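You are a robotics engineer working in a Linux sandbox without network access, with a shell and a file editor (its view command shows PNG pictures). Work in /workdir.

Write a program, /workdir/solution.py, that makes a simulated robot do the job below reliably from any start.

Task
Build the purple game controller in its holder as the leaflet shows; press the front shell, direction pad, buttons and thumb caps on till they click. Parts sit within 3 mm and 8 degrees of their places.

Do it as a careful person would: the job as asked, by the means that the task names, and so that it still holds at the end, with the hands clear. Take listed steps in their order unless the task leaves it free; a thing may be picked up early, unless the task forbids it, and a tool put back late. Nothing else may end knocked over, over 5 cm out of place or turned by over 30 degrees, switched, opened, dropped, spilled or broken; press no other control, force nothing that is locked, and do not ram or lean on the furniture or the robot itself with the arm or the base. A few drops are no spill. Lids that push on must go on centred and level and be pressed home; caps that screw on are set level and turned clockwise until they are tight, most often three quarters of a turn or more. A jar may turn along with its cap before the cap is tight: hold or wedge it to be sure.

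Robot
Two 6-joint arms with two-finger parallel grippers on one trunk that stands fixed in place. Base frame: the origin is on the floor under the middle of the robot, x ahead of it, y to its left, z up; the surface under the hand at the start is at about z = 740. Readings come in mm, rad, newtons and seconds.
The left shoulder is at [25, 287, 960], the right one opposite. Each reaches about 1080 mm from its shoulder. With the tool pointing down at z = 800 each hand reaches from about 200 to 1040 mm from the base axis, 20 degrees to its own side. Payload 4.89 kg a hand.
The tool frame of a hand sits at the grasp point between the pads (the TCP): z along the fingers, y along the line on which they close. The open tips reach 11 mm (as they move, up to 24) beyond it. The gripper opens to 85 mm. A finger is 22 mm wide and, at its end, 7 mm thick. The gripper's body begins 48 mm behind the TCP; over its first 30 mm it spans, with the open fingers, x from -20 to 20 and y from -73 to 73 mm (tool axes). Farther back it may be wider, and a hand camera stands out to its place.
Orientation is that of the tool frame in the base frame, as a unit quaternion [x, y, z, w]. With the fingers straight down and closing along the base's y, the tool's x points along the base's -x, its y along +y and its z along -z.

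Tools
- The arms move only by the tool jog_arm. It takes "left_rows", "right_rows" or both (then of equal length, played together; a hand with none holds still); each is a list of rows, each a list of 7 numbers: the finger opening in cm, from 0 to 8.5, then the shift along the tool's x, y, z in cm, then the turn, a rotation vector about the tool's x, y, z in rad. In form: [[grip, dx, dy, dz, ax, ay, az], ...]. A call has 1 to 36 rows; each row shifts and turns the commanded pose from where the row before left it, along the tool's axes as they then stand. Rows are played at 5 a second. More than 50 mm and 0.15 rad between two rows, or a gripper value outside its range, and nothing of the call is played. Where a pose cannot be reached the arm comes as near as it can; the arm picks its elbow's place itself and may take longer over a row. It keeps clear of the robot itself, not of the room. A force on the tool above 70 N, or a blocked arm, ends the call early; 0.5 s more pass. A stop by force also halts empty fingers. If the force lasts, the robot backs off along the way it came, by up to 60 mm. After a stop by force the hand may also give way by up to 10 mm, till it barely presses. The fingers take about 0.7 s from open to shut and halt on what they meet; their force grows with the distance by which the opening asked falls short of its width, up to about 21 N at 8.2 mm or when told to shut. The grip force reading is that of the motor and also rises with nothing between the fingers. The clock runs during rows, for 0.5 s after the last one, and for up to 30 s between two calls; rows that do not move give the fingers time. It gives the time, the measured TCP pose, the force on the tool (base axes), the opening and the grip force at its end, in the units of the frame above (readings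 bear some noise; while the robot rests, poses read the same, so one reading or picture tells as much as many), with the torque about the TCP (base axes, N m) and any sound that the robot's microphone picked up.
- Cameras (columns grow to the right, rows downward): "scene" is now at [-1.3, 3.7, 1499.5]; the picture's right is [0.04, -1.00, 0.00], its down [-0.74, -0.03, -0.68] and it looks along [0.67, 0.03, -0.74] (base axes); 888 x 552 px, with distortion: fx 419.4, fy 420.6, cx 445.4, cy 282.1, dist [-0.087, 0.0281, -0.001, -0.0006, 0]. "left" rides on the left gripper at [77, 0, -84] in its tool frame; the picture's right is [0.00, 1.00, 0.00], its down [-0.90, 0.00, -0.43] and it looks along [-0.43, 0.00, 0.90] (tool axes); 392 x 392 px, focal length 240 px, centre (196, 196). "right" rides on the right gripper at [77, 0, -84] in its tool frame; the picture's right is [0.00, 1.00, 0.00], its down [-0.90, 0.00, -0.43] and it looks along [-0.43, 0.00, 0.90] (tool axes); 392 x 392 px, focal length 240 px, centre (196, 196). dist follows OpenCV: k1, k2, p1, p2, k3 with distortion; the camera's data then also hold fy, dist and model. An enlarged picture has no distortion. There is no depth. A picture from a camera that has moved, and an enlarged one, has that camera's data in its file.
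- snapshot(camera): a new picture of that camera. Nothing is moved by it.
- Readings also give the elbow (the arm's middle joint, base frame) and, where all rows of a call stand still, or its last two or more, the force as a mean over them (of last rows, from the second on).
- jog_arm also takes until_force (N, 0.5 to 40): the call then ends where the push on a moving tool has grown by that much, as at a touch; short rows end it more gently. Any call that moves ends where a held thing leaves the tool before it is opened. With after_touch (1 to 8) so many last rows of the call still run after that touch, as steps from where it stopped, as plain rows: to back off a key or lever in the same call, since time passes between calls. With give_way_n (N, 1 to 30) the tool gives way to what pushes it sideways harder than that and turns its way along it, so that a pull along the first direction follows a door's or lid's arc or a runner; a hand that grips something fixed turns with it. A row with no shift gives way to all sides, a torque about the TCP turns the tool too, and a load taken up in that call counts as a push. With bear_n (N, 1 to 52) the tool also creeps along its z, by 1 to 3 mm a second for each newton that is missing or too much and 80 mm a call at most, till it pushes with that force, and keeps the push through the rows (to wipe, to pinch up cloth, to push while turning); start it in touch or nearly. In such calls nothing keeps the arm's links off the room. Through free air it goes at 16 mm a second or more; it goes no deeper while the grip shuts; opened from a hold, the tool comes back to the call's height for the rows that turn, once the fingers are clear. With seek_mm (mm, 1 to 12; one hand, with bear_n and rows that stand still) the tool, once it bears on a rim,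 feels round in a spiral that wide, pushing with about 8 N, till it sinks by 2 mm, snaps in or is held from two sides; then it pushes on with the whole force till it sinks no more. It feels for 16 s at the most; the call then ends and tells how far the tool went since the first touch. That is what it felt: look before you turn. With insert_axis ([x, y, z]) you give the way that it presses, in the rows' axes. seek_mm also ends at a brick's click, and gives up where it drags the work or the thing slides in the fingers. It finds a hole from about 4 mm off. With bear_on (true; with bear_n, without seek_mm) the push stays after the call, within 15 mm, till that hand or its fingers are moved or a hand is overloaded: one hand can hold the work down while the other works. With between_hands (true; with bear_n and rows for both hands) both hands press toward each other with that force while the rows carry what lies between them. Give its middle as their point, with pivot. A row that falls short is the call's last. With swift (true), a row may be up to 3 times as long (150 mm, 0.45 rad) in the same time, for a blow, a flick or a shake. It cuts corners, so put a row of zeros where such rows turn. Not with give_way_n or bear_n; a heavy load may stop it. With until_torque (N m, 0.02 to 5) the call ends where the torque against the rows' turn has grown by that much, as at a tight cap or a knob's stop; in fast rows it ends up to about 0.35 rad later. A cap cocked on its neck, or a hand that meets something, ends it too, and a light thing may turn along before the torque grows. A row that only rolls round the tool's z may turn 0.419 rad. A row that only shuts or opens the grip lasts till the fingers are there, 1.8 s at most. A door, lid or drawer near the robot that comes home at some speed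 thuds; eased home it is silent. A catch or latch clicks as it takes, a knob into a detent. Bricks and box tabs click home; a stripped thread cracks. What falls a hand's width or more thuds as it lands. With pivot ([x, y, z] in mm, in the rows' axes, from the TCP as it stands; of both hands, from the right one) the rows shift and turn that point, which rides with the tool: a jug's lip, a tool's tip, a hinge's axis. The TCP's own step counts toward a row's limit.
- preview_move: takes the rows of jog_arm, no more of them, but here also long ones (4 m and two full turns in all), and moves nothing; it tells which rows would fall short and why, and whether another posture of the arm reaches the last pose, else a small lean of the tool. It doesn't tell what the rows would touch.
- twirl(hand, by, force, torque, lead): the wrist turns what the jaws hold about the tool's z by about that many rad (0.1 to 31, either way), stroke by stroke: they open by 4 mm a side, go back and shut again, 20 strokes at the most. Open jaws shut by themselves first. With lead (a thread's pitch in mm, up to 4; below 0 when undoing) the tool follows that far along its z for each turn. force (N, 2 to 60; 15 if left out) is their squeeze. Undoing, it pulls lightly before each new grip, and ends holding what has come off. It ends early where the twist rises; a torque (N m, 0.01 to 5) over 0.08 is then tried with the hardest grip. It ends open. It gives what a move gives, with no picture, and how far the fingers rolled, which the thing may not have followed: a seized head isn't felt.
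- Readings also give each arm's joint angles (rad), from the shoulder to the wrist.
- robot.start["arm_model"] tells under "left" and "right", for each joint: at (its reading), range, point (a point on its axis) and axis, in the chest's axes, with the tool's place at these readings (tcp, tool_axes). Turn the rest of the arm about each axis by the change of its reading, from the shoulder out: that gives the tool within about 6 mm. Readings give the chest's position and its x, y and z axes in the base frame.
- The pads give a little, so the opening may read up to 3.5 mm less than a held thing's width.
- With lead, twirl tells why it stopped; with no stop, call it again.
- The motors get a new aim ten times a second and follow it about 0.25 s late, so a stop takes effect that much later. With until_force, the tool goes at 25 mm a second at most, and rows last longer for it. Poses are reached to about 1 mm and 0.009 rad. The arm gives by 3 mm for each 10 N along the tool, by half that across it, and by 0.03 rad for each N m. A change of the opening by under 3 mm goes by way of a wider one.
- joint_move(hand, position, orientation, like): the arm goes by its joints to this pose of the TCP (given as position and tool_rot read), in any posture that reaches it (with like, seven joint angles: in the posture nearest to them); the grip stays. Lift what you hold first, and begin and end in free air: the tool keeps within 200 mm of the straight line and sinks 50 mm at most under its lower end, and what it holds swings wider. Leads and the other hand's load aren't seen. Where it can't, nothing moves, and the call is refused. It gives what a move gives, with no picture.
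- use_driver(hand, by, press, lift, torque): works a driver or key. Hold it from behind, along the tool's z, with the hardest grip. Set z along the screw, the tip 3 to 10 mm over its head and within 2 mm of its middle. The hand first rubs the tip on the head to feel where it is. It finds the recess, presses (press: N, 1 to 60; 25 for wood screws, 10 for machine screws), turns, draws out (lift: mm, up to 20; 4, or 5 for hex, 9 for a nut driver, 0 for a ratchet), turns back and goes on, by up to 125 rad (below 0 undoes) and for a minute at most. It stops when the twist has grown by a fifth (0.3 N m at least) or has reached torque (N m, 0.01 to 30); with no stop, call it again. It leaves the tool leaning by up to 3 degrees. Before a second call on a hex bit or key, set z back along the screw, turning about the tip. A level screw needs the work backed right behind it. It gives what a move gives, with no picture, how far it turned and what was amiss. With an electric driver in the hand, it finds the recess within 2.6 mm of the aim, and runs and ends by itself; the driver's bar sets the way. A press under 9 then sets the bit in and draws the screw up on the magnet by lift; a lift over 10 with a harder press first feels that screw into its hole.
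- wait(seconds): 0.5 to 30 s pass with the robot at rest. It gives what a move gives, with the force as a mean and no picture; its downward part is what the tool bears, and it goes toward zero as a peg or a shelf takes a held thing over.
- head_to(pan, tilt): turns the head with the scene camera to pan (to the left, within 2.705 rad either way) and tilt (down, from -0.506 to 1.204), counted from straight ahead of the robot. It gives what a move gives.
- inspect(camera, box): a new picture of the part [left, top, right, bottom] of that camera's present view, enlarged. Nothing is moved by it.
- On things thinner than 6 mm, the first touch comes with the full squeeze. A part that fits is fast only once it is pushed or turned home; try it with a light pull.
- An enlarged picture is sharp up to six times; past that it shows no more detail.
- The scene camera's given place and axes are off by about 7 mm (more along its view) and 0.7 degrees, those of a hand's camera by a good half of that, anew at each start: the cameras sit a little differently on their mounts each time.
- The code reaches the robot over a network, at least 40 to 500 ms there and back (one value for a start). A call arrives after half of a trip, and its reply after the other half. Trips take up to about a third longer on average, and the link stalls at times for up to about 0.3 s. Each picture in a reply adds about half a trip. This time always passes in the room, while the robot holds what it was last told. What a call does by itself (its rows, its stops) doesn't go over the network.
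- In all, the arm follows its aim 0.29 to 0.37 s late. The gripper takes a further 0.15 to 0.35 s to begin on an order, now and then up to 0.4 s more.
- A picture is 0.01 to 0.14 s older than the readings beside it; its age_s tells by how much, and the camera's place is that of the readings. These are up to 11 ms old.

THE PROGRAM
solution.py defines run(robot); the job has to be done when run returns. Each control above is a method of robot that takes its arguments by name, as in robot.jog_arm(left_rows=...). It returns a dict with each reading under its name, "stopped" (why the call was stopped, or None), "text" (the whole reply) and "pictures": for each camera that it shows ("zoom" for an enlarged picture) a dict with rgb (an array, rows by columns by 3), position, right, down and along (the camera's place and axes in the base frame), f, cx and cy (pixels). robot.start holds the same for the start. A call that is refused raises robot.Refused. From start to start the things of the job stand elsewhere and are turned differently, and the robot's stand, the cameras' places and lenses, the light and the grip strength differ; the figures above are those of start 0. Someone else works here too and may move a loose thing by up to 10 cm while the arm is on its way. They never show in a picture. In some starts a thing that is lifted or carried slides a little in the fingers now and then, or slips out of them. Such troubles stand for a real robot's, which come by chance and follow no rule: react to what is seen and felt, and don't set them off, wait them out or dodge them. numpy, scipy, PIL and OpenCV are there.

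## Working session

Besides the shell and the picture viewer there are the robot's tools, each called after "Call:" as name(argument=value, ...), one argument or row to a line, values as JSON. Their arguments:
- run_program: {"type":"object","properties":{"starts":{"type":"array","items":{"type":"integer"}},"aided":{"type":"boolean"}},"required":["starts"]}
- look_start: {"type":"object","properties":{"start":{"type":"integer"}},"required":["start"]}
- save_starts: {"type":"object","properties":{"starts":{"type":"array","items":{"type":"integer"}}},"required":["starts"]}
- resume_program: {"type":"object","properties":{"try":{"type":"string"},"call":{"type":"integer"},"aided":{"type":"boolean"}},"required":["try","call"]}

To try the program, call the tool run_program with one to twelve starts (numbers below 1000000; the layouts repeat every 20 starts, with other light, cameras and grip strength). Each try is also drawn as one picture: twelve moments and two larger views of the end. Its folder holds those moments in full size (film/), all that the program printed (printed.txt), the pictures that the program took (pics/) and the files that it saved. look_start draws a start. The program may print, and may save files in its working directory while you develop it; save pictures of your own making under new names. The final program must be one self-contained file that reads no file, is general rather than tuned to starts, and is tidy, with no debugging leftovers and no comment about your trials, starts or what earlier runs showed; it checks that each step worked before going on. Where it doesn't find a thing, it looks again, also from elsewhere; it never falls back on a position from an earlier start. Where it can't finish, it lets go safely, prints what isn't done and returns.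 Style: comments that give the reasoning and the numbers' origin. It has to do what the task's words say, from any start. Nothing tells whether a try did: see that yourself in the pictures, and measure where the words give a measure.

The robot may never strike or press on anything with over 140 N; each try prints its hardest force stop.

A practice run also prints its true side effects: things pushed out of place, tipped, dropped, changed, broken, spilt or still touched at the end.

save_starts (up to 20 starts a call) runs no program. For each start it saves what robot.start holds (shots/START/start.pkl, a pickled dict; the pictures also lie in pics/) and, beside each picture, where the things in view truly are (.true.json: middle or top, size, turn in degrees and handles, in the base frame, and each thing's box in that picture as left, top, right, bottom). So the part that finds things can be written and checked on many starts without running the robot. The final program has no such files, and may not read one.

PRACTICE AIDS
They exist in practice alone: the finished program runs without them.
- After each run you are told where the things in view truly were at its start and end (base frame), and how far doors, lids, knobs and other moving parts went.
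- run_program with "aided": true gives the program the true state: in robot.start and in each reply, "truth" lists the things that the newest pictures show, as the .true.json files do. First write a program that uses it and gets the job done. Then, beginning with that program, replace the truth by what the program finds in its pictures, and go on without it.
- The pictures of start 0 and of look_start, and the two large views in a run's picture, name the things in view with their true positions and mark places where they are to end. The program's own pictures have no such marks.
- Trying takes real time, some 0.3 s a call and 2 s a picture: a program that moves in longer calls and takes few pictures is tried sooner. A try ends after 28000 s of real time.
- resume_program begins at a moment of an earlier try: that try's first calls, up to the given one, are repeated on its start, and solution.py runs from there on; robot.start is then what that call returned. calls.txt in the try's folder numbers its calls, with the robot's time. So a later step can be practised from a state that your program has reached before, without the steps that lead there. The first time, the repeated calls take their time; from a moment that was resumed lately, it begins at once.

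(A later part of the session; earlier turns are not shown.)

View /workdir/tmp/m.png

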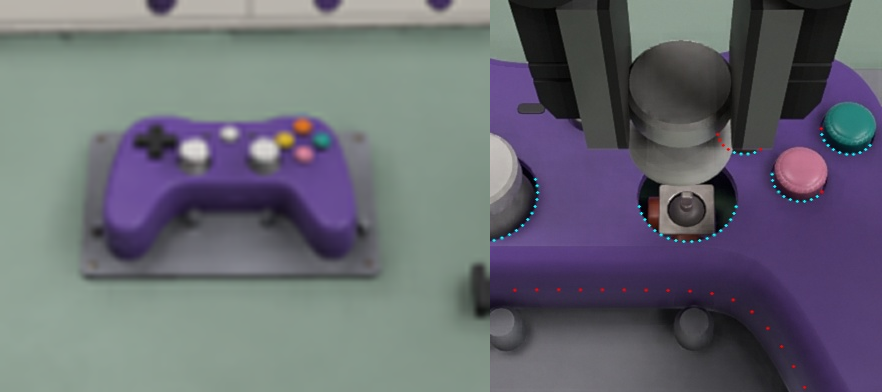

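```bash
cd /workdir && wc -l src/*.py && cat build.sh
```

```text
   83 src/a_base.py
  228 src/b_shapes.py
  244 src/c_vision.py
  184 src/d_arm.py
   76 src/e_calib.py
  144 src/f_survey.py
  128 src/g_parts.py
  206 src/h_bench.py
  389 src/i_job.py
 1682 total
#!/bin/sh
cd /workdir; cat src/*.py > tmp/plain.py; cat src/*.py "$@" > solution.py; python3 -m py_compile solution.py; cd tmp; python3 -c "import plain"
```

```bash
cd /workdir && cat src/a_base.py src/b_shapes.py
```

```text
"""Builds the purple game controller in its holder, in the order of the leaflet.

The head camera finds the parts. Each hand camera is calibrated on the holder and then measures a
part on the table, in the fingers and in its place, by laying the edges of a model over the picture.
Every approach is guarded by force, and every step is checked before the next one begins.

Lengths are in mm, angles in rad, forces in N. A pose is a 4 x 4 matrix in the base frame. A part's
own frame has its origin under its middle, x to the right and y to the top of the leaflet's view
"from above", and z up. The sizes of the parts were measured in calibrated hand camera pictures.
"""
import itertools
from contextlib import suppress
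from dataclasses import dataclass, field, replace

import cv2
import numpy as np
from scipy import ndimage
from scipy.interpolate import CubicSpline
from scipy.spatial.transform import Rotation

TABLE = 740.0
UP = np.array([0.0, 0.0, 1.0])
DEG = np.pi / 180


# ---------------------------------------------------------------------------------------- geometry

def shift(x=0.0, y=0.0, z=0.0):
    pose = np.eye(4)
    pose[:3, 3] = x, y, z
    return pose


def turn(x=0.0, y=0.0, z=0.0):
    pose = np.eye(4)
    pose[:3, :3] = Rotation.from_rotvec([x, y, z]).as_matrix()
    return pose


def frame(position, axes):
    pose = shift(*position)
    pose[:3, :3] = axes[:3, :3]
    return pose


def inverse(pose):
    return frame(-pose[:3, 3] @ pose[:3, :3], pose.T)


def apply(pose, points):
    return np.asarray(points, float) @ pose[:3, :3].T + pose[:3, 3]


def rotvec(pose):
    return Rotation.from_matrix(pose[:3, :3]).as_rotvec()


def heading(pose):
    """The turn about the vertical that is left of a pose once its tilt is taken out."""
    return np.arctan2(pose[1, 0] - pose[0, 1], pose[0, 0] + pose[1, 1])


def tilt(pose):
    return np.arccos(np.clip(pose[2, 2], -1, 1))


def wrap(angle, period=2 * np.pi):
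    return (angle + period / 2) % period - period / 2


def length(vectors):
    return np.linalg.norm(vectors, axis=-1)


def unit(vectors):
    return vectors / np.maximum(length(vectors), 1e-9)[..., None]


def apart(a, b):
    """The level distance of two poses."""
    return length(a[:2, 3] - b[:2, 3])


# ------------------------------------------------------------------------------ models of the parts

# An edge sample: its place, its direction, the side that is "out", the normals of the two faces
# that meet there, whether it also shows inside the silhouette, and the mix of red, green and blue
# that grows outward across it (all zero where any change of colour will do).
EDGE = np.dtype([("at", float, 3), ("along", float, 3), ("out", float, 3), ("faces", float, (2, 3)),
                 ("crease", bool), ("mix", float, 3)])
ANY = (0, 0, 0)
DARK_INSIDE = (0.58, 0.58, 0.58)
PURPLE_INSIDE = (-0.6, 2.0, -1.4)
PALE_INSIDE = (-1.2, 0, 0)


def samples(at, along, out, face_a, face_b, crease, mix):
    edges = np.zeros(len(at), EDGE)
    edges["at"], edges["along"], edges["out"] = at, along, out
    edges["faces"][:, 0], edges["faces"][:, 1] = face_a, face_b
    edges["crease"], edges["mix"] = crease, mix
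    return edges


def between(a, b, spacing):
    count = max(1, round(length(b - a) / spacing))
    return a + (b - a) * ((np.arange(count) + 0.5) / count)[:, None]


def circle(radius, x=0.0, y=0.0, sides=32):
    angles = np.arange(sides) * 2 * np.pi / sides
    return radius / np.cos(np.pi / sides) * np.c_[np.cos(angles), np.sin(angles)] + (x, y)


def rectangle(half_x, half_y, x=0.0, y=0.0):
    return np.array([(1, -1), (1, 1), (-1, 1), (-1, -1)]) * (half_x, half_y) + (x, y)


def cross(arm, half_width, x=0.0, y=0.0):
    corners = np.array([arm - 1j * half_width, arm + 1j * half_width, half_width * (1 + 1j)])
    corners = np.concatenate([corners * 1j ** k for k in range(4)])
    return np.c_[corners.real + x, corners.imag + y]


def sides_of(outline):
    """Corners, side directions and outward normals of a counterclockwise outline."""
    corners = np.c_[outline, np.zeros(len(outline))]
    along = unit(np.roll(corners, -1, 0) - corners)
    return corners, along, np.cross(along, UP)


def body(outline, profile, creases=(), spacing=1.5, mix=ANY):
    """The edges of an outline that is swept along a profile of (inset, z) from bottom to top."""
    corners, along, out = sides_of(outline)
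    before = np.roll(out, 1, 0)
    mitre = (out + before) / (1 + (out * before).sum(1))[:, None]
    rings = [corners - inset * mitre + z * UP for inset, z in profile]
    walls = [unit(out * rise + UP * inset) for inset, rise in np.diff(profile, axis=0)]
    faces = [0 * out - UP] + walls + [0 * out + UP]
    edges = []
    for (k, ring), i in itertools.product(enumerate(rings), range(len(corners))):
        below, above = faces[k][i], faces[k + 1][i]
        at = between(ring[i], ring[(i + 1) % len(ring)], spacing)
        edges.append(samples(at, along[i], below + above, below, above, k in creases, mix))
        if k < len(walls) and length(rings[k + 1][i] - ring[i]) > spacing:
            end, beside = rings[k + 1][i], walls[k][i - 1]
            edges.append(samples(between(ring[i], end, spacing), unit(end - ring[i]),
                                 above + beside, above, beside, False, mix))
    return np.concatenate(edges)


def mark(outline, z, mix, spacing=1.5, wall=0):
    """The edges of a figure on a level face. With a wall below it that faces out (1) or into a
    hole (-1), only the stretch that hides this wall counts: there the contrast is certain."""
    corners, along, out = sides_of(outline)
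    ends = np.roll(corners, -1, 0)
    return np.concatenate([samples(between(a, b, spacing) + z * UP, t, n, UP,
                                   wall * n if wall else UP, not wall, mix)
                           for a, b, t, n in zip(corners, ends, along, out)])


def shell_outline(inset=0.0):
    """The outline that both shells share: a spline through points of its right half."""
    half = np.array([(0, -10.9), (10, -10.9), (19.8, -11.0), (27.7, -11.5), (35.0, -13.7),
                     (41.0, -19.3), (46.4, -27.7), (51.7, -39.6), (58.6, -48.6), (67.3, -51.1),
                     (75.2, -48.5), (80.9, -40.6), (82.7, -29.8), (82.0, -14.9), (79.8, 3.0),
                     (76.4, 20.8), (72.9, 33.6), (68.5, 42.7), (61.5, 48.7), (53.5, 51.6),
                     (45.5, 52.1), (37.5, 52.0), (30.4, 50.3), (23.6, 48.0), (17.8, 47.4),
                     (10, 47.1), (0, 47.1)])
    points = np.vstack([half, half[-2::-1] * (-1, 1)])
    run = np.r_[0, np.cumsum(length(np.diff(points, axis=0)))]
    spline, steps = CubicSpline(run / run[-1], points, bc_type="periodic"), np.arange(200) / 200
    return spline(steps) + inset * unit(spline(steps, 1))[:, ::-1] * (-1, 1)


@dataclass(eq=False)
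class Shape:
    edges: np.ndarray
    outline: np.ndarray      # seen from above
    height: float
    period: float            # the turn after which it looks the same; 0 for a round part
    solids: tuple = ()       # what hides its own edges: (x, y, half x, half y or None, z0, z1)
    patches: tuple = ()      # what colours it shows: (colour, points)

    @property
    def radius(self):
        return length(self.outline).max()

    @property
    def large(self):
        return self.radius > 50

    @property
    def middle(self):
        return UP * self.height / 2

    def contains(self, points):
        inside = np.zeros(points.shape[:-1], bool)
        for x, y, half_x, half_y, low, high in self.solids:
            dx, dy, z = points[..., 0] - x, points[..., 1] - y, points[..., 2]
            within = (np.hypot(dx, dy) < half_x if half_y is None
                      else (abs(dx) < half_x) & (abs(dy) < half_y))
            inside |= within & (z > low) & (z < high)
        return inside


def patch(colour, outline, z):
    return colour, np.c_[outline, np.full(len(outline), z)]


# Holes in the front shell; the colours are those of the leaflet's view from above.
BUTTON_HOLES = {"white": (0, 30.1), "yellow": (36.5, 24.1), "pink": (49, 11.6),
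                "teal": (61.5, 24.1), "orange": (49, 36.6)}
STICK_HOLES = ((-23, 6.6), (23, 6.6))
PAD_HOLE = (-49, 24.1)
MOTOR_RINGS = ((-65, -29), (65, -29))
LEDGE = 22.8     # the back shell's rim, on which the front shell comes to sit, over the table
LIP = 26.3       # the top of the raised lip inside that rim
SHELL = 15.8     # the height of the front shell


def holder_shape():
    """The back shell with its rim, posts and battery bay; its frame lies on the table below it."""
    edges = [mark(shell_outline(), LEDGE, PURPLE_INSIDE, 3, wall=1)]
    for side in (-1, 1):
        edges += [mark(circle(3.65, side * 48.05, y, 12), 18.6, PALE_INSIDE, 2, wall=-1) for y in (5, 31)]
        edges += [mark(rectangle(1.25, 17.3, side * 24.05, 18), 12.3, PALE_INSIDE, 3, wall=-1)]
    patches = [patch("purple", shell_outline(2.5)[::5], LEDGE + 1),
               patch("grey black", rectangle(25, 8, 0, -45), 5)]
    return Shape(np.concatenate(edges), rectangle(98.4, 64.2, 0, 2.8), LIP, 2 * np.pi, patches=patches)


def front_shape():
    holes = ([circle(6.3, *at, sides=24) for at in BUTTON_HOLES.values()]
             + [circle(11.4, *at, sides=40) for at in STICK_HOLES] + [cross(14.3, 4.83, *PAD_HOLE)])
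    foot = mark(shell_outline(0.3)[::2], 0, PURPLE_INSIDE, 6, wall=-1)
    edges = [mark(hole, SHELL, DARK_INSIDE, wall=-1) for hole in holes] + [foot]
    patches = [patch("purple", shell_outline(6)[::5], SHELL)]
    return Shape(np.concatenate(edges), shell_outline(), SHELL, 2 * np.pi, patches=patches)


def board_shape():
    outline = rectangle(56, 21)
    edges = [body(outline, [(0, 0), (0, 1.7)], spacing=4),
             mark(rectangle(8, 6.95, 0, -4.95), 4.2, ANY, 2.5, wall=1),        # metal can
             mark(rectangle(5, 4.6, -25, 13.5), 2.7, ANY, 2.5, wall=1)]        # chip
    edges += [mark(circle(3.86, x, 13.05, 16), 2.0, PALE_INSIDE) for x in (-48, 48)]   # gold rings
    edges += [mark(circle(1.44, x, y, 6), 4.25, DARK_INSIDE) for x, y in            # switches
              ((0, 12.05), (-40, 6.05), (-49, -2.9), (36.5, 6.05), (52, 6.05), (49, -6.45))]
    edges += [mark(rectangle(6.67, 6.6, x, -11.4), 12.7, ANY, 2.5) for x in (-23, 23)]   # sticks
    solids = [solid for x in (-23, 23) for solid in
              ((x, -11.4, 6.5, 6.5, 1.7, 12.5), (x - 1, -10, 9, 11.5, 1.9, 10))]
    green = np.array([(x, 18) for x in (-38, -14, -7, 7, 15, 25, 35)]
                     + [(x, -15) for x in (-50, -42, 0, 38, 50)] + [(15, 10), (25, 10), (-12, 8)])
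    return Shape(np.concatenate(edges), outline, 20, 2 * np.pi, solids, [patch("green", green, 1.7)])


def battery_shape():
    outline = rectangle(21.95, 13.95)
    edges = [body(outline, [(0.4, 0), (0, 0.6), (0, 8.1), (0.5, 8.8)], spacing=2),
             mark(rectangle(20.1, 8.4, 0, -3.6), 9, PALE_INSIDE, 2)]
    patches = [patch("blue", np.array([(x, 9.5) for x in (2, 7, 12, 17)]), 9),
               patch("white", rectangle(18.5, 7, 0, -3.6), 9)]
    return Shape(np.concatenate(edges), outline, 9, 2 * np.pi, patches=patches)


def motor_shape():
    """A can with a black band at its foot and a half-moon weight on its +y side."""
    angles = np.linspace(0, np.pi, 10)
    weight = np.vstack([9.95 * np.c_[np.cos(angles), np.sin(angles)], (-2.7, -2), (2.7, -2)])
    edges = [body(circle(10.95), [(1.4, 0), (0, 1.2), (0, 4.5), (0, 18), (0.7, 18.7)], (1, 2, 3)),
             body(weight, [(0, 19.9), (0, 24.55)], (0, 1), spacing=1)]
    solids = [(0, 0, 10.3, None, 0.3, 18.1), (0, 3, 8, 3, 20.3, 24.1), (0, 4, 5.5, None, 20.3, 24.1)]
    return Shape(np.concatenate(edges), circle(11), 24.6, 2 * np.pi, solids,
                 [patch("grey black white table", circle(5, sides=8), 8)])


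def pad_shape():
    """Like a button, it has a wide bevel at its foot and a narrow one at its top."""
    outline = cross(14, 4.4)
    edges = body(outline, [(1.4, 0), (0, 1.55), (0, 13), (0.8, 14)], spacing=1.2)
    solids = [(0, 0, 13.5, 4, 1.4, 13.2), (0, 0, 4, 13.5, 1.4, 13.2)]
    return Shape(edges, outline, 14, np.pi / 2, solids, [patch("black", cross(10, 1.5), 14)])


def button_shape(colour):
    edges = body(circle(5.95), [(1.35, 0), (0, 1.65), (0, 12.9), (0.25, 13.45), (0.95, 14)], spacing=0.8)
    return Shape(edges, circle(6), 14, 0, patches=[patch(colour, circle(3, sides=8), 14)])


def cap_shape():
    """A skirt, a neck and a head."""
    edges = body(circle(10.15), [(0, 0), (0, 1.2), (1.95, 4.4), (4.3, 6.1), (6.05, 7.7), (6.1, 10.9),
                                 (1.15, 12.2), (0.7, 13.2), (0.7, 18.05), (1.65, 19.05)], (0,))
    solids = [(0, 0, 8.9, None, 12.5, 18.4), (0, 0, 9, None, 0.3, 2.5), (0, 0, 3.6, None, 2, 14),
              (0, 0, 7.4, None, 2, 4.6)]
    return Shape(edges, circle(10), 19, 0, solids, [patch("white", circle(6.5, sides=8), 19)])


HOLDER, FRONT, BOARD, BATTERY = holder_shape(), front_shape(), board_shape(), battery_shape()
MOTOR, PAD, CAP = motor_shape(), pad_shape(), cap_shape()
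BUTTONS = {colour: button_shape(colour) for colour in BUTTON_HOLES}
REVERSIBLE = (PAD, *BUTTONS.values())      # their two ends differ only by half a mm of bevel
# Plate, floor, battery bay, rim, posts, pegs and motor rings: (outline, height, wall thickness).
HOLDER_WALLS = ([(HOLDER.outline, 5, cv2.FILLED), (shell_outline(), 8, cv2.FILLED),
                 (rectangle(24, 16, 0, 18), 13, 3), (shell_outline(2), LIP, 5)]
                + [(circle(4, side * x, y), top, cv2.FILLED) for side in (-1, 1) for x, y, top in
                   ((48, 5, 21), (48, 31, 21), (24, -17, 17), (12, 52.5, 17), (88, -25, 17))]
                + [(circle(12.7, *at), 21, 2) for at in MOTOR_RINGS])
```

```bash
cd /workdir && cat src/c_vision.py src/d_arm.py
```

```text
# ----------------------------------------------------------------------------------------- pictures

def fingertip(opening):
    """How far the tips reach beyond the TCP; they swing on an arc (felt on the table)."""
    return float(np.interp(opening, (0, 12, 20, 28, 45, 60, 72, 85),
                           (23.9, 24.2, 24.0, 23.5, 21.8, 19.0, 15.8, 11.0)))


def camera_pose(picture):
    axes = np.column_stack([picture["right"], picture["down"], picture["along"]])
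    return frame(picture["position"], Rotation.from_matrix(axes).as_matrix())


@dataclass(eq=False)
class View:
    """A picture without distortion; for a hand camera also the tool's pose and opening."""
    rgb: np.ndarray
    camera: np.ndarray
    focal: float
    centre: tuple
    tool: np.ndarray = None
    opening: float = 0.0

    @property
    def eye(self):
        return self.camera[:3, 3]

    def project(self, points):
        local = apply(inverse(self.camera), points)
        return self.focal * local[..., :2] / local[..., 2:] + self.centre - 0.5

    def on_level(self, pixels, z):
        flat = (np.asarray(pixels, float) + 0.5 - self.centre) / self.focal
        rays = flat @ self.camera[:3, :2].T + self.camera[:3, 2]
        return self.eye + rays * ((z - self.eye[2]) / rays[..., 2:])

    def pixel_size(self, point):
        return (point - self.eye) @ self.camera[:3, 2] / self.focal

    def sample(self, points, image=None):
        """The picture's values at a grid (rows x columns x 3) of points."""
        image = np.asarray(self.rgb, np.float32) if image is None else image
        return cv2.remap(image, self.project(points).astype(np.float32), None, cv2.INTER_LINEAR,
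                         borderMode=cv2.BORDER_REPLICATE)

    def shows(self, points):
        """Which points lie in the picture and not behind a finger."""
        pixels = self.project(points)
        shown = ((pixels > 3) & (pixels < np.array(self.rgb.shape[1::-1]) - 4)).all(-1)
        if self.tool is not None:
            eye, ends = apply(inverse(self.tool), self.eye), apply(inverse(self.tool), points)
            inner, tip = self.opening / 2 + 0.3, fingertip(self.opening)
            for side, (half, thick, end) in itertools.product(
                    (-1, 1), ((11.5, 7, tip - 4), (8.5, 7, tip + 0.5), (8, 14, tip - 5), (20, 35, tip - 36))):
                corners = np.array([(-half, side * inner, -60), (half, side * (inner + thick), end)])
                meets = (corners[:, None] - eye) / (ends - eye + 1e-9)
                shown &= meets.min(0).max(-1) > np.minimum(meets.max(0).min(-1), 1)
        return shown


def edges_in_sight(view, shape, pose):
    """The edge samples that the camera sees: their numbers, their places, their directions, and
    the outward directions square to both the edge and the line of sight."""
    edges = shape.edges
    sight = unit(apply(inverse(pose), view.eye) - edges["at"])
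    facing = (np.einsum("nij,nj->ni", edges["faces"], sight) > 0).sum(1)
    index = np.flatnonzero((facing == 1) | ((facing == 2) & edges["crease"]))
    ray = edges["at"][index, None] + sight[index, None] * np.geomspace(0.7, 40, 24)[:, None]
    index = index[~shape.contains(ray).any(1) & view.shows(apply(pose, edges["at"][index]))]
    edges, axes = edges[index], pose[:3, :3].T
    across = unit(np.cross(edges["along"], sight[index]))
    across *= np.where((across * edges["out"]).sum(1) < 0, -1, 1)[:, None]
    return index, apply(pose, edges["at"]), edges["along"] @ axes, across @ axes


def match_edges(view, shape, pose, reach):
    """Looks up to `reach` mm to both sides of each model edge for an edge in the picture. Gives the
    samples' places, their outward directions, the offsets found and a trust from 0 to 1."""
    index, at, along, across = edges_in_sight(view, shape, pose)
    if not len(index):
        return at, across, np.zeros(0), np.zeros(0)
    pixel = view.pixel_size(at.mean(0))
    reach = max(reach, 1.5 * pixel)
    count = int(2 * reach / pixel) + 5
    offsets = np.arange(-count, count + 1) * pixel / 2
    line = at[:, None] + across[:, None] * offsets[:, None]
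    image = np.asarray(view.rgb, np.float32)
    colours = sum(view.sample(line + k * pixel * along[:, None], image) for k in (-1.5, 0, 1.5)) / 3
    slope = 2 * ndimage.gaussian_filter1d(colours, 1.6, axis=1, order=1)       # grey levels a pixel
    mix = shape.edges["mix"][index]
    strength = np.where(mix.any(1)[:, None], np.einsum("nsc,nc->ns", slope, mix), length(slope))
    left, mid, right = strength[:, :-2], strength[:, 1:-1], strength[:, 2:]
    nearness = np.maximum(1 - 0.5 * (offsets[1:-1] / reach) ** 2, 0) * (abs(offsets[1:-1]) <= reach)
    merit = np.sqrt(np.maximum(mid, 0)) * ((mid >= left) & (mid > right)) * nearness
    best = np.arange(len(at)), merit.argmax(1)
    left, mid, right = left[best], mid[best], right[best]
    found = offsets[1:-1][best[1]] + pixel / 4 * (left - right) / np.minimum(left - 2 * mid + right, -1e-6)
    # The grain gives slopes of up to 2 grey levels a pixel; 6 is a sure edge.
    trust = np.clip((mid - 2) / 4, 0, 1) * (merit[best] > 0)
    return at, across, np.where(trust > 0, found, 0), trust


@dataclass(eq=False)
class Fit:
    pose: np.ndarray
    support: float       # the share of the model's edges in sight that the pictures bear out
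    count: int = 1       # how many edge samples are in sight


# How far a pose may be from its guess: shifts along x, y, z and turns about them.
ON_TABLE = np.array([20, 20, 1e-3, 1e-5, 1e-5, 0.5])
ASLANT = np.array([20, 20, 2, 0.5, 0.5, 0.5])
FREE = np.array([20, 20, 20, 0.5, 0.5, 0.5])
IN_FINGERS = np.array([1, 0.5, 0.1, 0.002, 0.003, 0.1])      # these two in the tool's axes
SWUNG = np.array([3, 0.5, 3, 0.01, 0.2, 0.1])


def motion_terms(at, across, axes):
    """How far edges move along `across` when their body shifts along and turns about these axes."""
    return np.c_[across @ axes[:3, :3], np.cross(at - axes[:3, 3], across) @ axes[:3, :3]]


def fit(views, shape, guess, slack=ON_TABLE, axes=np.eye(4), reach=1.5):
    """Moves a model till its edges lie on those of the pictures (robust least squares)."""
    pivot = frame(apply(guess, shape.middle), axes)
    pixel = min(view.pixel_size(pivot[:3, 3]) for view in views)
    finest = max(0.4, 1.5 * pixel)
    pose, total = guess, np.zeros(6)
    for span in np.r_[np.geomspace(max(reach, finest), finest, 5), finest]:
        at, across, offset, trust = map(np.concatenate, zip(
            *(match_edges(view, shape, pose, span) for view in views)))
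        if len(at) < 12:
            return Fit(guess, 0.0)
        terms, step = motion_terms(at, across, pivot), np.zeros(6)
        stiffness = np.diag(1 / np.square(slack, dtype=float))
        if not shape.period:         # a round part's turn about its own axis cannot be seen
            spin = np.r_[0, 0, 0, pose[:3, 2] @ axes[:3, :3]]
            stiffness = stiffness + 1e4 * np.outer(spin, spin)
        for scale in (span, span / 2, span / 3, span / 4):
            weights = trust / (1 + ((offset - terms @ step) / scale) ** 2) / finest ** 2
            step = np.linalg.solve((terms.T * weights) @ terms + stiffness,
                                   (terms.T * weights) @ offset - stiffness @ total)
        total += step
        pose = pivot @ shift(*step[:3]) @ turn(*step[3:]) @ inverse(pivot) @ pose
        pivot = pivot @ shift(*step[:3])
    return Fit(pose, np.mean(trust * np.exp(-((offset - terms @ step) / (0.8 * finest)) ** 2)), len(at))


def search(view, shape, guesses, radius, keep=3):
    """Slides the model's edges over the picture, up to `radius` mm round each of the guesses, and
    gives the poses at which most of them meet an edge of the same direction."""
    middle = apply(guesses[0], shape.middle)
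    cell = max(shape.radius / 32, 0.45, view.pixel_size(middle))
    scale = view.pixel_size(middle) / cell
    span = int(radius / cell) + 1
    half = span + int(1.5 * (shape.radius + shape.height / 2) / cell) + 3
    corner = view.project(middle) - half / scale
    smooth = cv2.GaussianBlur(view.rgb, (0, 0), 0.5 / scale) if scale < 0.9 else view.rgb
    small = cv2.warpAffine(smooth, np.c_[np.eye(2) / scale, corner], (2 * half + 1,) * 2,
                           flags=cv2.INTER_LINEAR | cv2.WARP_INVERSE_MAP,
                           borderMode=cv2.BORDER_REPLICATE).astype(np.float32)
    dx, dy = cv2.Sobel(small, -1, 1, 0) / 8, cv2.Sobel(small, -1, 0, 1) / 8
    whole = np.hypot(length(dx), length(dy)) + 1e-3
    maps = []
    for angle in np.arange(12) * np.pi / 12:
        slope = length(dx * np.cos(angle) + dy * np.sin(angle))
        maps.append((slope / whole) ** 6 * slope ** 2 / (slope ** 2 + 6 ** 2))
    found = []
    for guess in guesses:
        _, at, along, _ = edges_in_sight(view, shape, guess)
        if len(at) < 12:
            continue
        pixels = view.project(at)
        run = view.project(at + 0.1 * along) - pixels
        bins = np.round(np.arctan2(run[:, 0], -run[:, 1]) * 12 / np.pi).astype(int) % 12
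        cells = np.clip(np.round((pixels - corner) * scale).astype(int), span, 2 * half - span)
        score = sum(maps[k][v - span:v + span + 1, u - span:u + span + 1]
                    for k, (u, v) in zip(bins, cells)) / len(at)
        row, column = np.unravel_index(score.argmax(), score.shape)
        centre = at.mean(0)
        moved = view.on_level(view.project(centre) + (np.array([column, row]) - span) / scale, centre[2])
        found.append((score.max(), shift(*moved - centre) @ guess))
    return [pose for _, pose in sorted(found, key=lambda one: -one[0])[:keep]]


def turned(pose, shape, within=np.pi):
    """The pose turned about its own axis in steps that move the part's rim by about two search cells."""
    step = 4 * DEG if shape.radius > 20 else 7.5 * DEG
    count = int(min(within, shape.period / 2) / step + 1e-6)
    return [pose @ turn(z=k * step) for k in range(-count, count + 1)]


def best_of(fits):
    """Of two fits that are borne out equally well, the one that explains more edges is better."""
    return max(fits, key=lambda one: one.support * one.count ** 0.15, default=Fit(np.eye(4), 0.0))


def locate(view, shape, guesses, radius):
    """Finds a part that stands on the table."""
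    return best_of(fit([view], shape, pose, reach=max(1.0, shape.radius / 20))
                   for pose in search(view, shape, guesses, radius))


def settle(views, shape, guesses, slack, reach):
    """The best pose that grows out of some rough guesses."""
    rough = [fit(views, shape, guess, slack, reach=reach) for guess in guesses]
    return best_of(fit(views, shape, one.pose, slack) for one in rough)


def locate_propped(views, shape, guess, slack=FREE):
    """Finds a large part that may lie aslant on something, or up to 14 mm higher than guessed. It is
    so wide that one close picture shows its height and tilt. The guess may be end for end."""
    level = shift(*guess[:2, 3], max(guess[2, 3], TABLE + 8)) @ turn(z=heading(guess))
    lies = [guess, shift(z=6) @ level] + [level @ turn(a * DEG, b * DEG)
                                          for a in range(-24, 25, 8) for b in range(-14, 15, 7)]
    guesses = [pose for lie in lies for end in (0, np.pi)
               for pose in turned(lie @ turn(z=end), shape, 9 * DEG)]
    return settle(views, shape, search(views[0], shape, guesses, 25, keep=6), slack, reach=4)


def locate_fallen(views, shape, middles):
    """Finds a small part in any attitude, with its middle near one of the given points."""
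    spins = np.arange(0, shape.period or 1, min(shape.period / 2, np.pi / 2) or 1)
    lies = turned(np.eye(4), shape) + turned(turn(x=np.pi), shape)
    for lean, spin in itertools.product(np.arange(1, 8) * np.pi / 8, spins):
        yaws = np.linspace(0, 2 * np.pi, round(20 * np.sin(lean)), endpoint=False)
        lies += [turn(z=yaw) @ turn(x=lean) @ turn(z=spin) for yaw in yaws]
    guesses = []
    for view, middle in itertools.product(views, middles):
        poses = [shift(*middle) @ lie @ shift(*-shape.middle) for lie in lies]
        guesses += search(view, shape, poses, 17, keep=8)
    return settle(views, shape, guesses, FREE, reach=2.5)


def end_for_end(pose, shape):
    return pose @ shift(z=shape.height) @ turn(x=np.pi)


def either_end_up(views, shape, pose):
    """Settles which end of a part is its top, and its turn about its axis."""
    return best_of(fit(views, shape, guess, FREE) for end in (pose, end_for_end(pose, shape))
                   for view in views for guess in search(view, shape, turned(end, shape), 2))


# --------------------------------------------------------------------------------------------- arms

DOWN = np.diag([-1.0, 1.0, -1.0, 1.0])      # fingers down, the hand camera on the robot's side
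# The hand camera in the tool frame, as the pictures' data give it; calibration finds the rest.
MOUNT = frame((76.8, 0, -84.4), np.array([[0, -0.9026, -0.4305], [1, 0, 0], [0, -0.4305, 0.9026]]))
CRUISE = TABLE + 105     # a held part hangs up to 38 below the TCP; the whole controller is 53 high
STILL = np.zeros(6)


class Trouble(Exception):
    """A step did not work out; the message tells what was seen or felt."""


class Touch(Trouble):
    """A guarded move has met something."""


class Hopeless(Exception):
    """Further tries would not help."""


def upright(position, yaw):
    return shift(*position) @ turn(z=yaw) @ DOWN


def at_height(pose, z):
    return shift(z=z - pose[2, 3]) @ pose


def facing(point, yaw, lean, distance, aside=0.0):
    """The tool's pose from which its camera looks at a point."""
    axes = upright((0, 0, 0), yaw) @ turn(y=lean)
    return shift(*point - apply(axes @ MOUNT, (0, -aside * distance, distance))) @ axes


class Link:
    """Passes calls on to the robot, and keeps the newest readings and what has been heard."""

    def __init__(self, robot):
        self.robot, self.readings = robot, dict(robot.start)
        self.part = None             # the part at work, to which a click is put down
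        self.pops = 0                # how often something has come off again

    def __call__(self, control, **arguments):
        try:
            reply = getattr(self.robot, control)(**arguments)
        except self.robot.Refused as refusal:
            raise Trouble(f"{control} was refused: {refusal}") from refusal
        self.readings.update(reply)
        heard = str(reply.get("heard"))
        self.pops += heard.count("pop")
        if self.part:
            self.part.clicks += heard.count("snap") + heard.count("click")
        return reply


class Arm:
    def __init__(self, link, side):
        start = link.robot.start
        self.link, self.side = link, side
        self.sign = 1 if side == "left" else -1
        self.base = np.add(start["arm_model"][side]["point"][0], start["chest position"])
        # The camera's place in the pictures' data is off by a steady millimetre from the readings.
        self.offset = (self.pose @ MOUNT)[:3, 3] - start["pictures"][side]["position"]
        self.camera_error = np.eye(4)
        self.opening = 85.0          # as last ordered

    def reading(self, name):
        return np.array(self.link.readings[f"{self.side}_{name}"], float)

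    @property
    def width(self):
        return float(self.reading("width"))

    @property
    def pose(self):
        return frame(self.reading("position"), Rotation.from_quat(self.reading("tool_rot")).as_matrix())

    def posture(self, pose):
        """The heading of the arm's plane, the span of its two long links and the wrist's roll.
        From arm_model: the wrist lies 242 behind the TCP, 134 beside that plane and 100 beyond
        the forearm's end."""
        wrist = pose[:3, 3] - 242 * pose[:3, 2] - self.base
        plane = (np.arctan2(wrist[1], wrist[0])
                 + self.sign * np.arcsin(134 / max(length(wrist[:2]), 134)))
        across = np.array([-np.sin(plane), np.cos(plane), 0])
        ahead = unit(np.cross(pose[:3, 2], across))
        span = length(wrist + self.sign * 134 * across - 100 * ahead)
        return plane, span, np.arctan2(-ahead @ pose[:3, 1], -ahead @ pose[:3, 0])

    def reaches(self, pose):
        """The long links measure 425 + 392 and the wrist rolls 2.97 either way; keep a margin."""
        return all(200 < span < 810 and abs(roll) < 2.85
                   for _, span, roll in map(self.posture, (pose, at_height(pose, CRUISE))))

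    def way(self, start, goal, step):
        """Poses along a straight line. The yaw goes round the side on which the wrist has no stop."""
        yaws, leans = [], []
        for pose in (start, goal):
            plane = self.posture(pose)[0]
            yaws.append(plane + wrap(heading(pose @ DOWN) - plane))
            leans.append(rotvec(turn(z=-yaws[-1]) @ pose @ DOWN))
        travel, yaw, lean = goal[:3, 3] - start[:3, 3], yaws[1] - yaws[0], leans[1] - leans[0]
        count = int(max(length(travel) / step, (abs(yaw) + length(lean)) / 0.145)) + 1
        return [shift(*start[:3, 3] + t * travel) @ turn(z=yaws[0] + t * yaw)
                @ turn(*leans[0] + t * lean) @ DOWN for t in np.arange(1, count + 1) / count]

    def play(self, rows, **options):
        """Plays rows given in mm and rad. No move is meant to be cut short."""
        rows = [[float(v) for v in (self.opening / 10, *row[:3] / 10, *row[3:])] for row in rows]
        for first in range(0, len(rows), 36):
            reply = self.link("jog_arm", **{f"{self.side}_rows": rows[first:first + 36]}, **options)
            if "as much as was asked" in str(reply["stopped"]):
                raise Touch("the hand met something on its way")
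            if reply["stopped"]:
                raise Trouble(f"the arm {reply['stopped']}")

    def move(self, *goals, step=35.0, **options):
        """Goes through the goals, `step` mm a row. A resting row lets the lagging arm arrive."""
        poses = [self.pose]
        for goal in goals:
            poses += self.way(poses[-1], goal, step)
        steps = [inverse(a) @ b for a, b in zip(poses, poses[1:])]
        self.play([np.r_[one[:3, 3], rotvec(one)] for one in steps] + [STILL], **options)
        if length(self.pose[:3, 3] - goals[-1][:3, 3]) > 20:     # a press of 30 N takes up 13 mm
            raise Trouble(f"the {self.side} arm fell short of its aim")

    def lower(self, goal):
        """A slow approach that ends in trouble at a touch of 5 N, ten times the readings' noise."""
        self.move(goal, step=5, until_force=5)

    def rise(self):
        if self.pose[2, 3] < CRUISE - 5:
            self.move(at_height(self.pose, CRUISE), step=20)

    def travel(self, goal, step=35.0):
        """Goes straight up, across above everything on the table, and straight down."""
        corners = [at_height(pose, CRUISE) for pose in (self.pose, goal) if pose[2, 3] < CRUISE - 5]
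        self.move(*corners, goal, step=step)

    def park(self):
        """Here the arm is out of the other's way and out of the head camera's view of the work."""
        home = upright((400, self.sign * 520, 1000), 0)
        if apart(self.pose, home) > 20:
            self.travel(home, step=48)

    def trim(self, goal):
        """Jogged moves end up to 2 mm astray; a short move by the joints ends within half a mm."""
        reply = self.link("joint_move", hand=self.side, position=goal[:3, 3].tolist(),
                          orientation=Rotation.from_matrix(goal[:3, :3]).as_quat().tolist(),
                          like=self.reading("joint angles").tolist())
        if reply["stopped"]:
            raise Trouble(f"the arm {reply['stopped']}")

    def aim(self, goal, point):
        """Brings a point of the tool frame still nearer to its place. The arm moves in steps of
        1 mm and 0.5 degrees, so what is left is made up by leaning the tool by about a degree."""
        self.trim(goal)
        miss = (apply(goal, point) - apply(self.pose, point)) * (1, 1, 0)
        if length(miss) > 0.25:
            lean = np.clip(np.cross(miss, UP) / point[2], -1.25 * DEG, 1.25 * DEG)
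            self.trim(frame(self.pose[:3, 3], turn(*lean) @ self.pose))

    def bear(self, force, depth=0.0, hold=0):
        """Creeps along the tool by `depth`, unless something bears the force sooner, and pushes on
        for `hold` rows. Creeping keeps its line; in free air it makes 0.42 mm a row and newton."""
        self.play([STILL] * max(1, round(depth / (0.42 * force)) + hold), bear_n=force)

    def grip(self, opening):
        self.opening = opening
        self.play([STILL] * 3)

    def look(self, point, size):
        """An enlarged picture that spans `size` mm round a point."""
        x, y, z = apply(inverse(self.pose @ MOUNT @ self.camera_error), point)
        half = np.clip(120 * size / z, 33, 196)          # 33 px give the sharpest, sixfold picture
        u, v = np.clip(196 + 240 * np.array([x, y]) / z, half, 392 - half)
        box = [int(round(edge)) for edge in (u - half, v - half, u + half, v + half)]
        picture = self.link("inspect", camera=self.side, box=box)["pictures"]["zoom"]
        camera = shift(*self.offset) @ camera_pose(picture)
        return View(picture["rgb"], camera @ self.camera_error, picture["f"],
                    (picture["cx"], picture["cy"]), camera @ inverse(MOUNT), self.width)
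```

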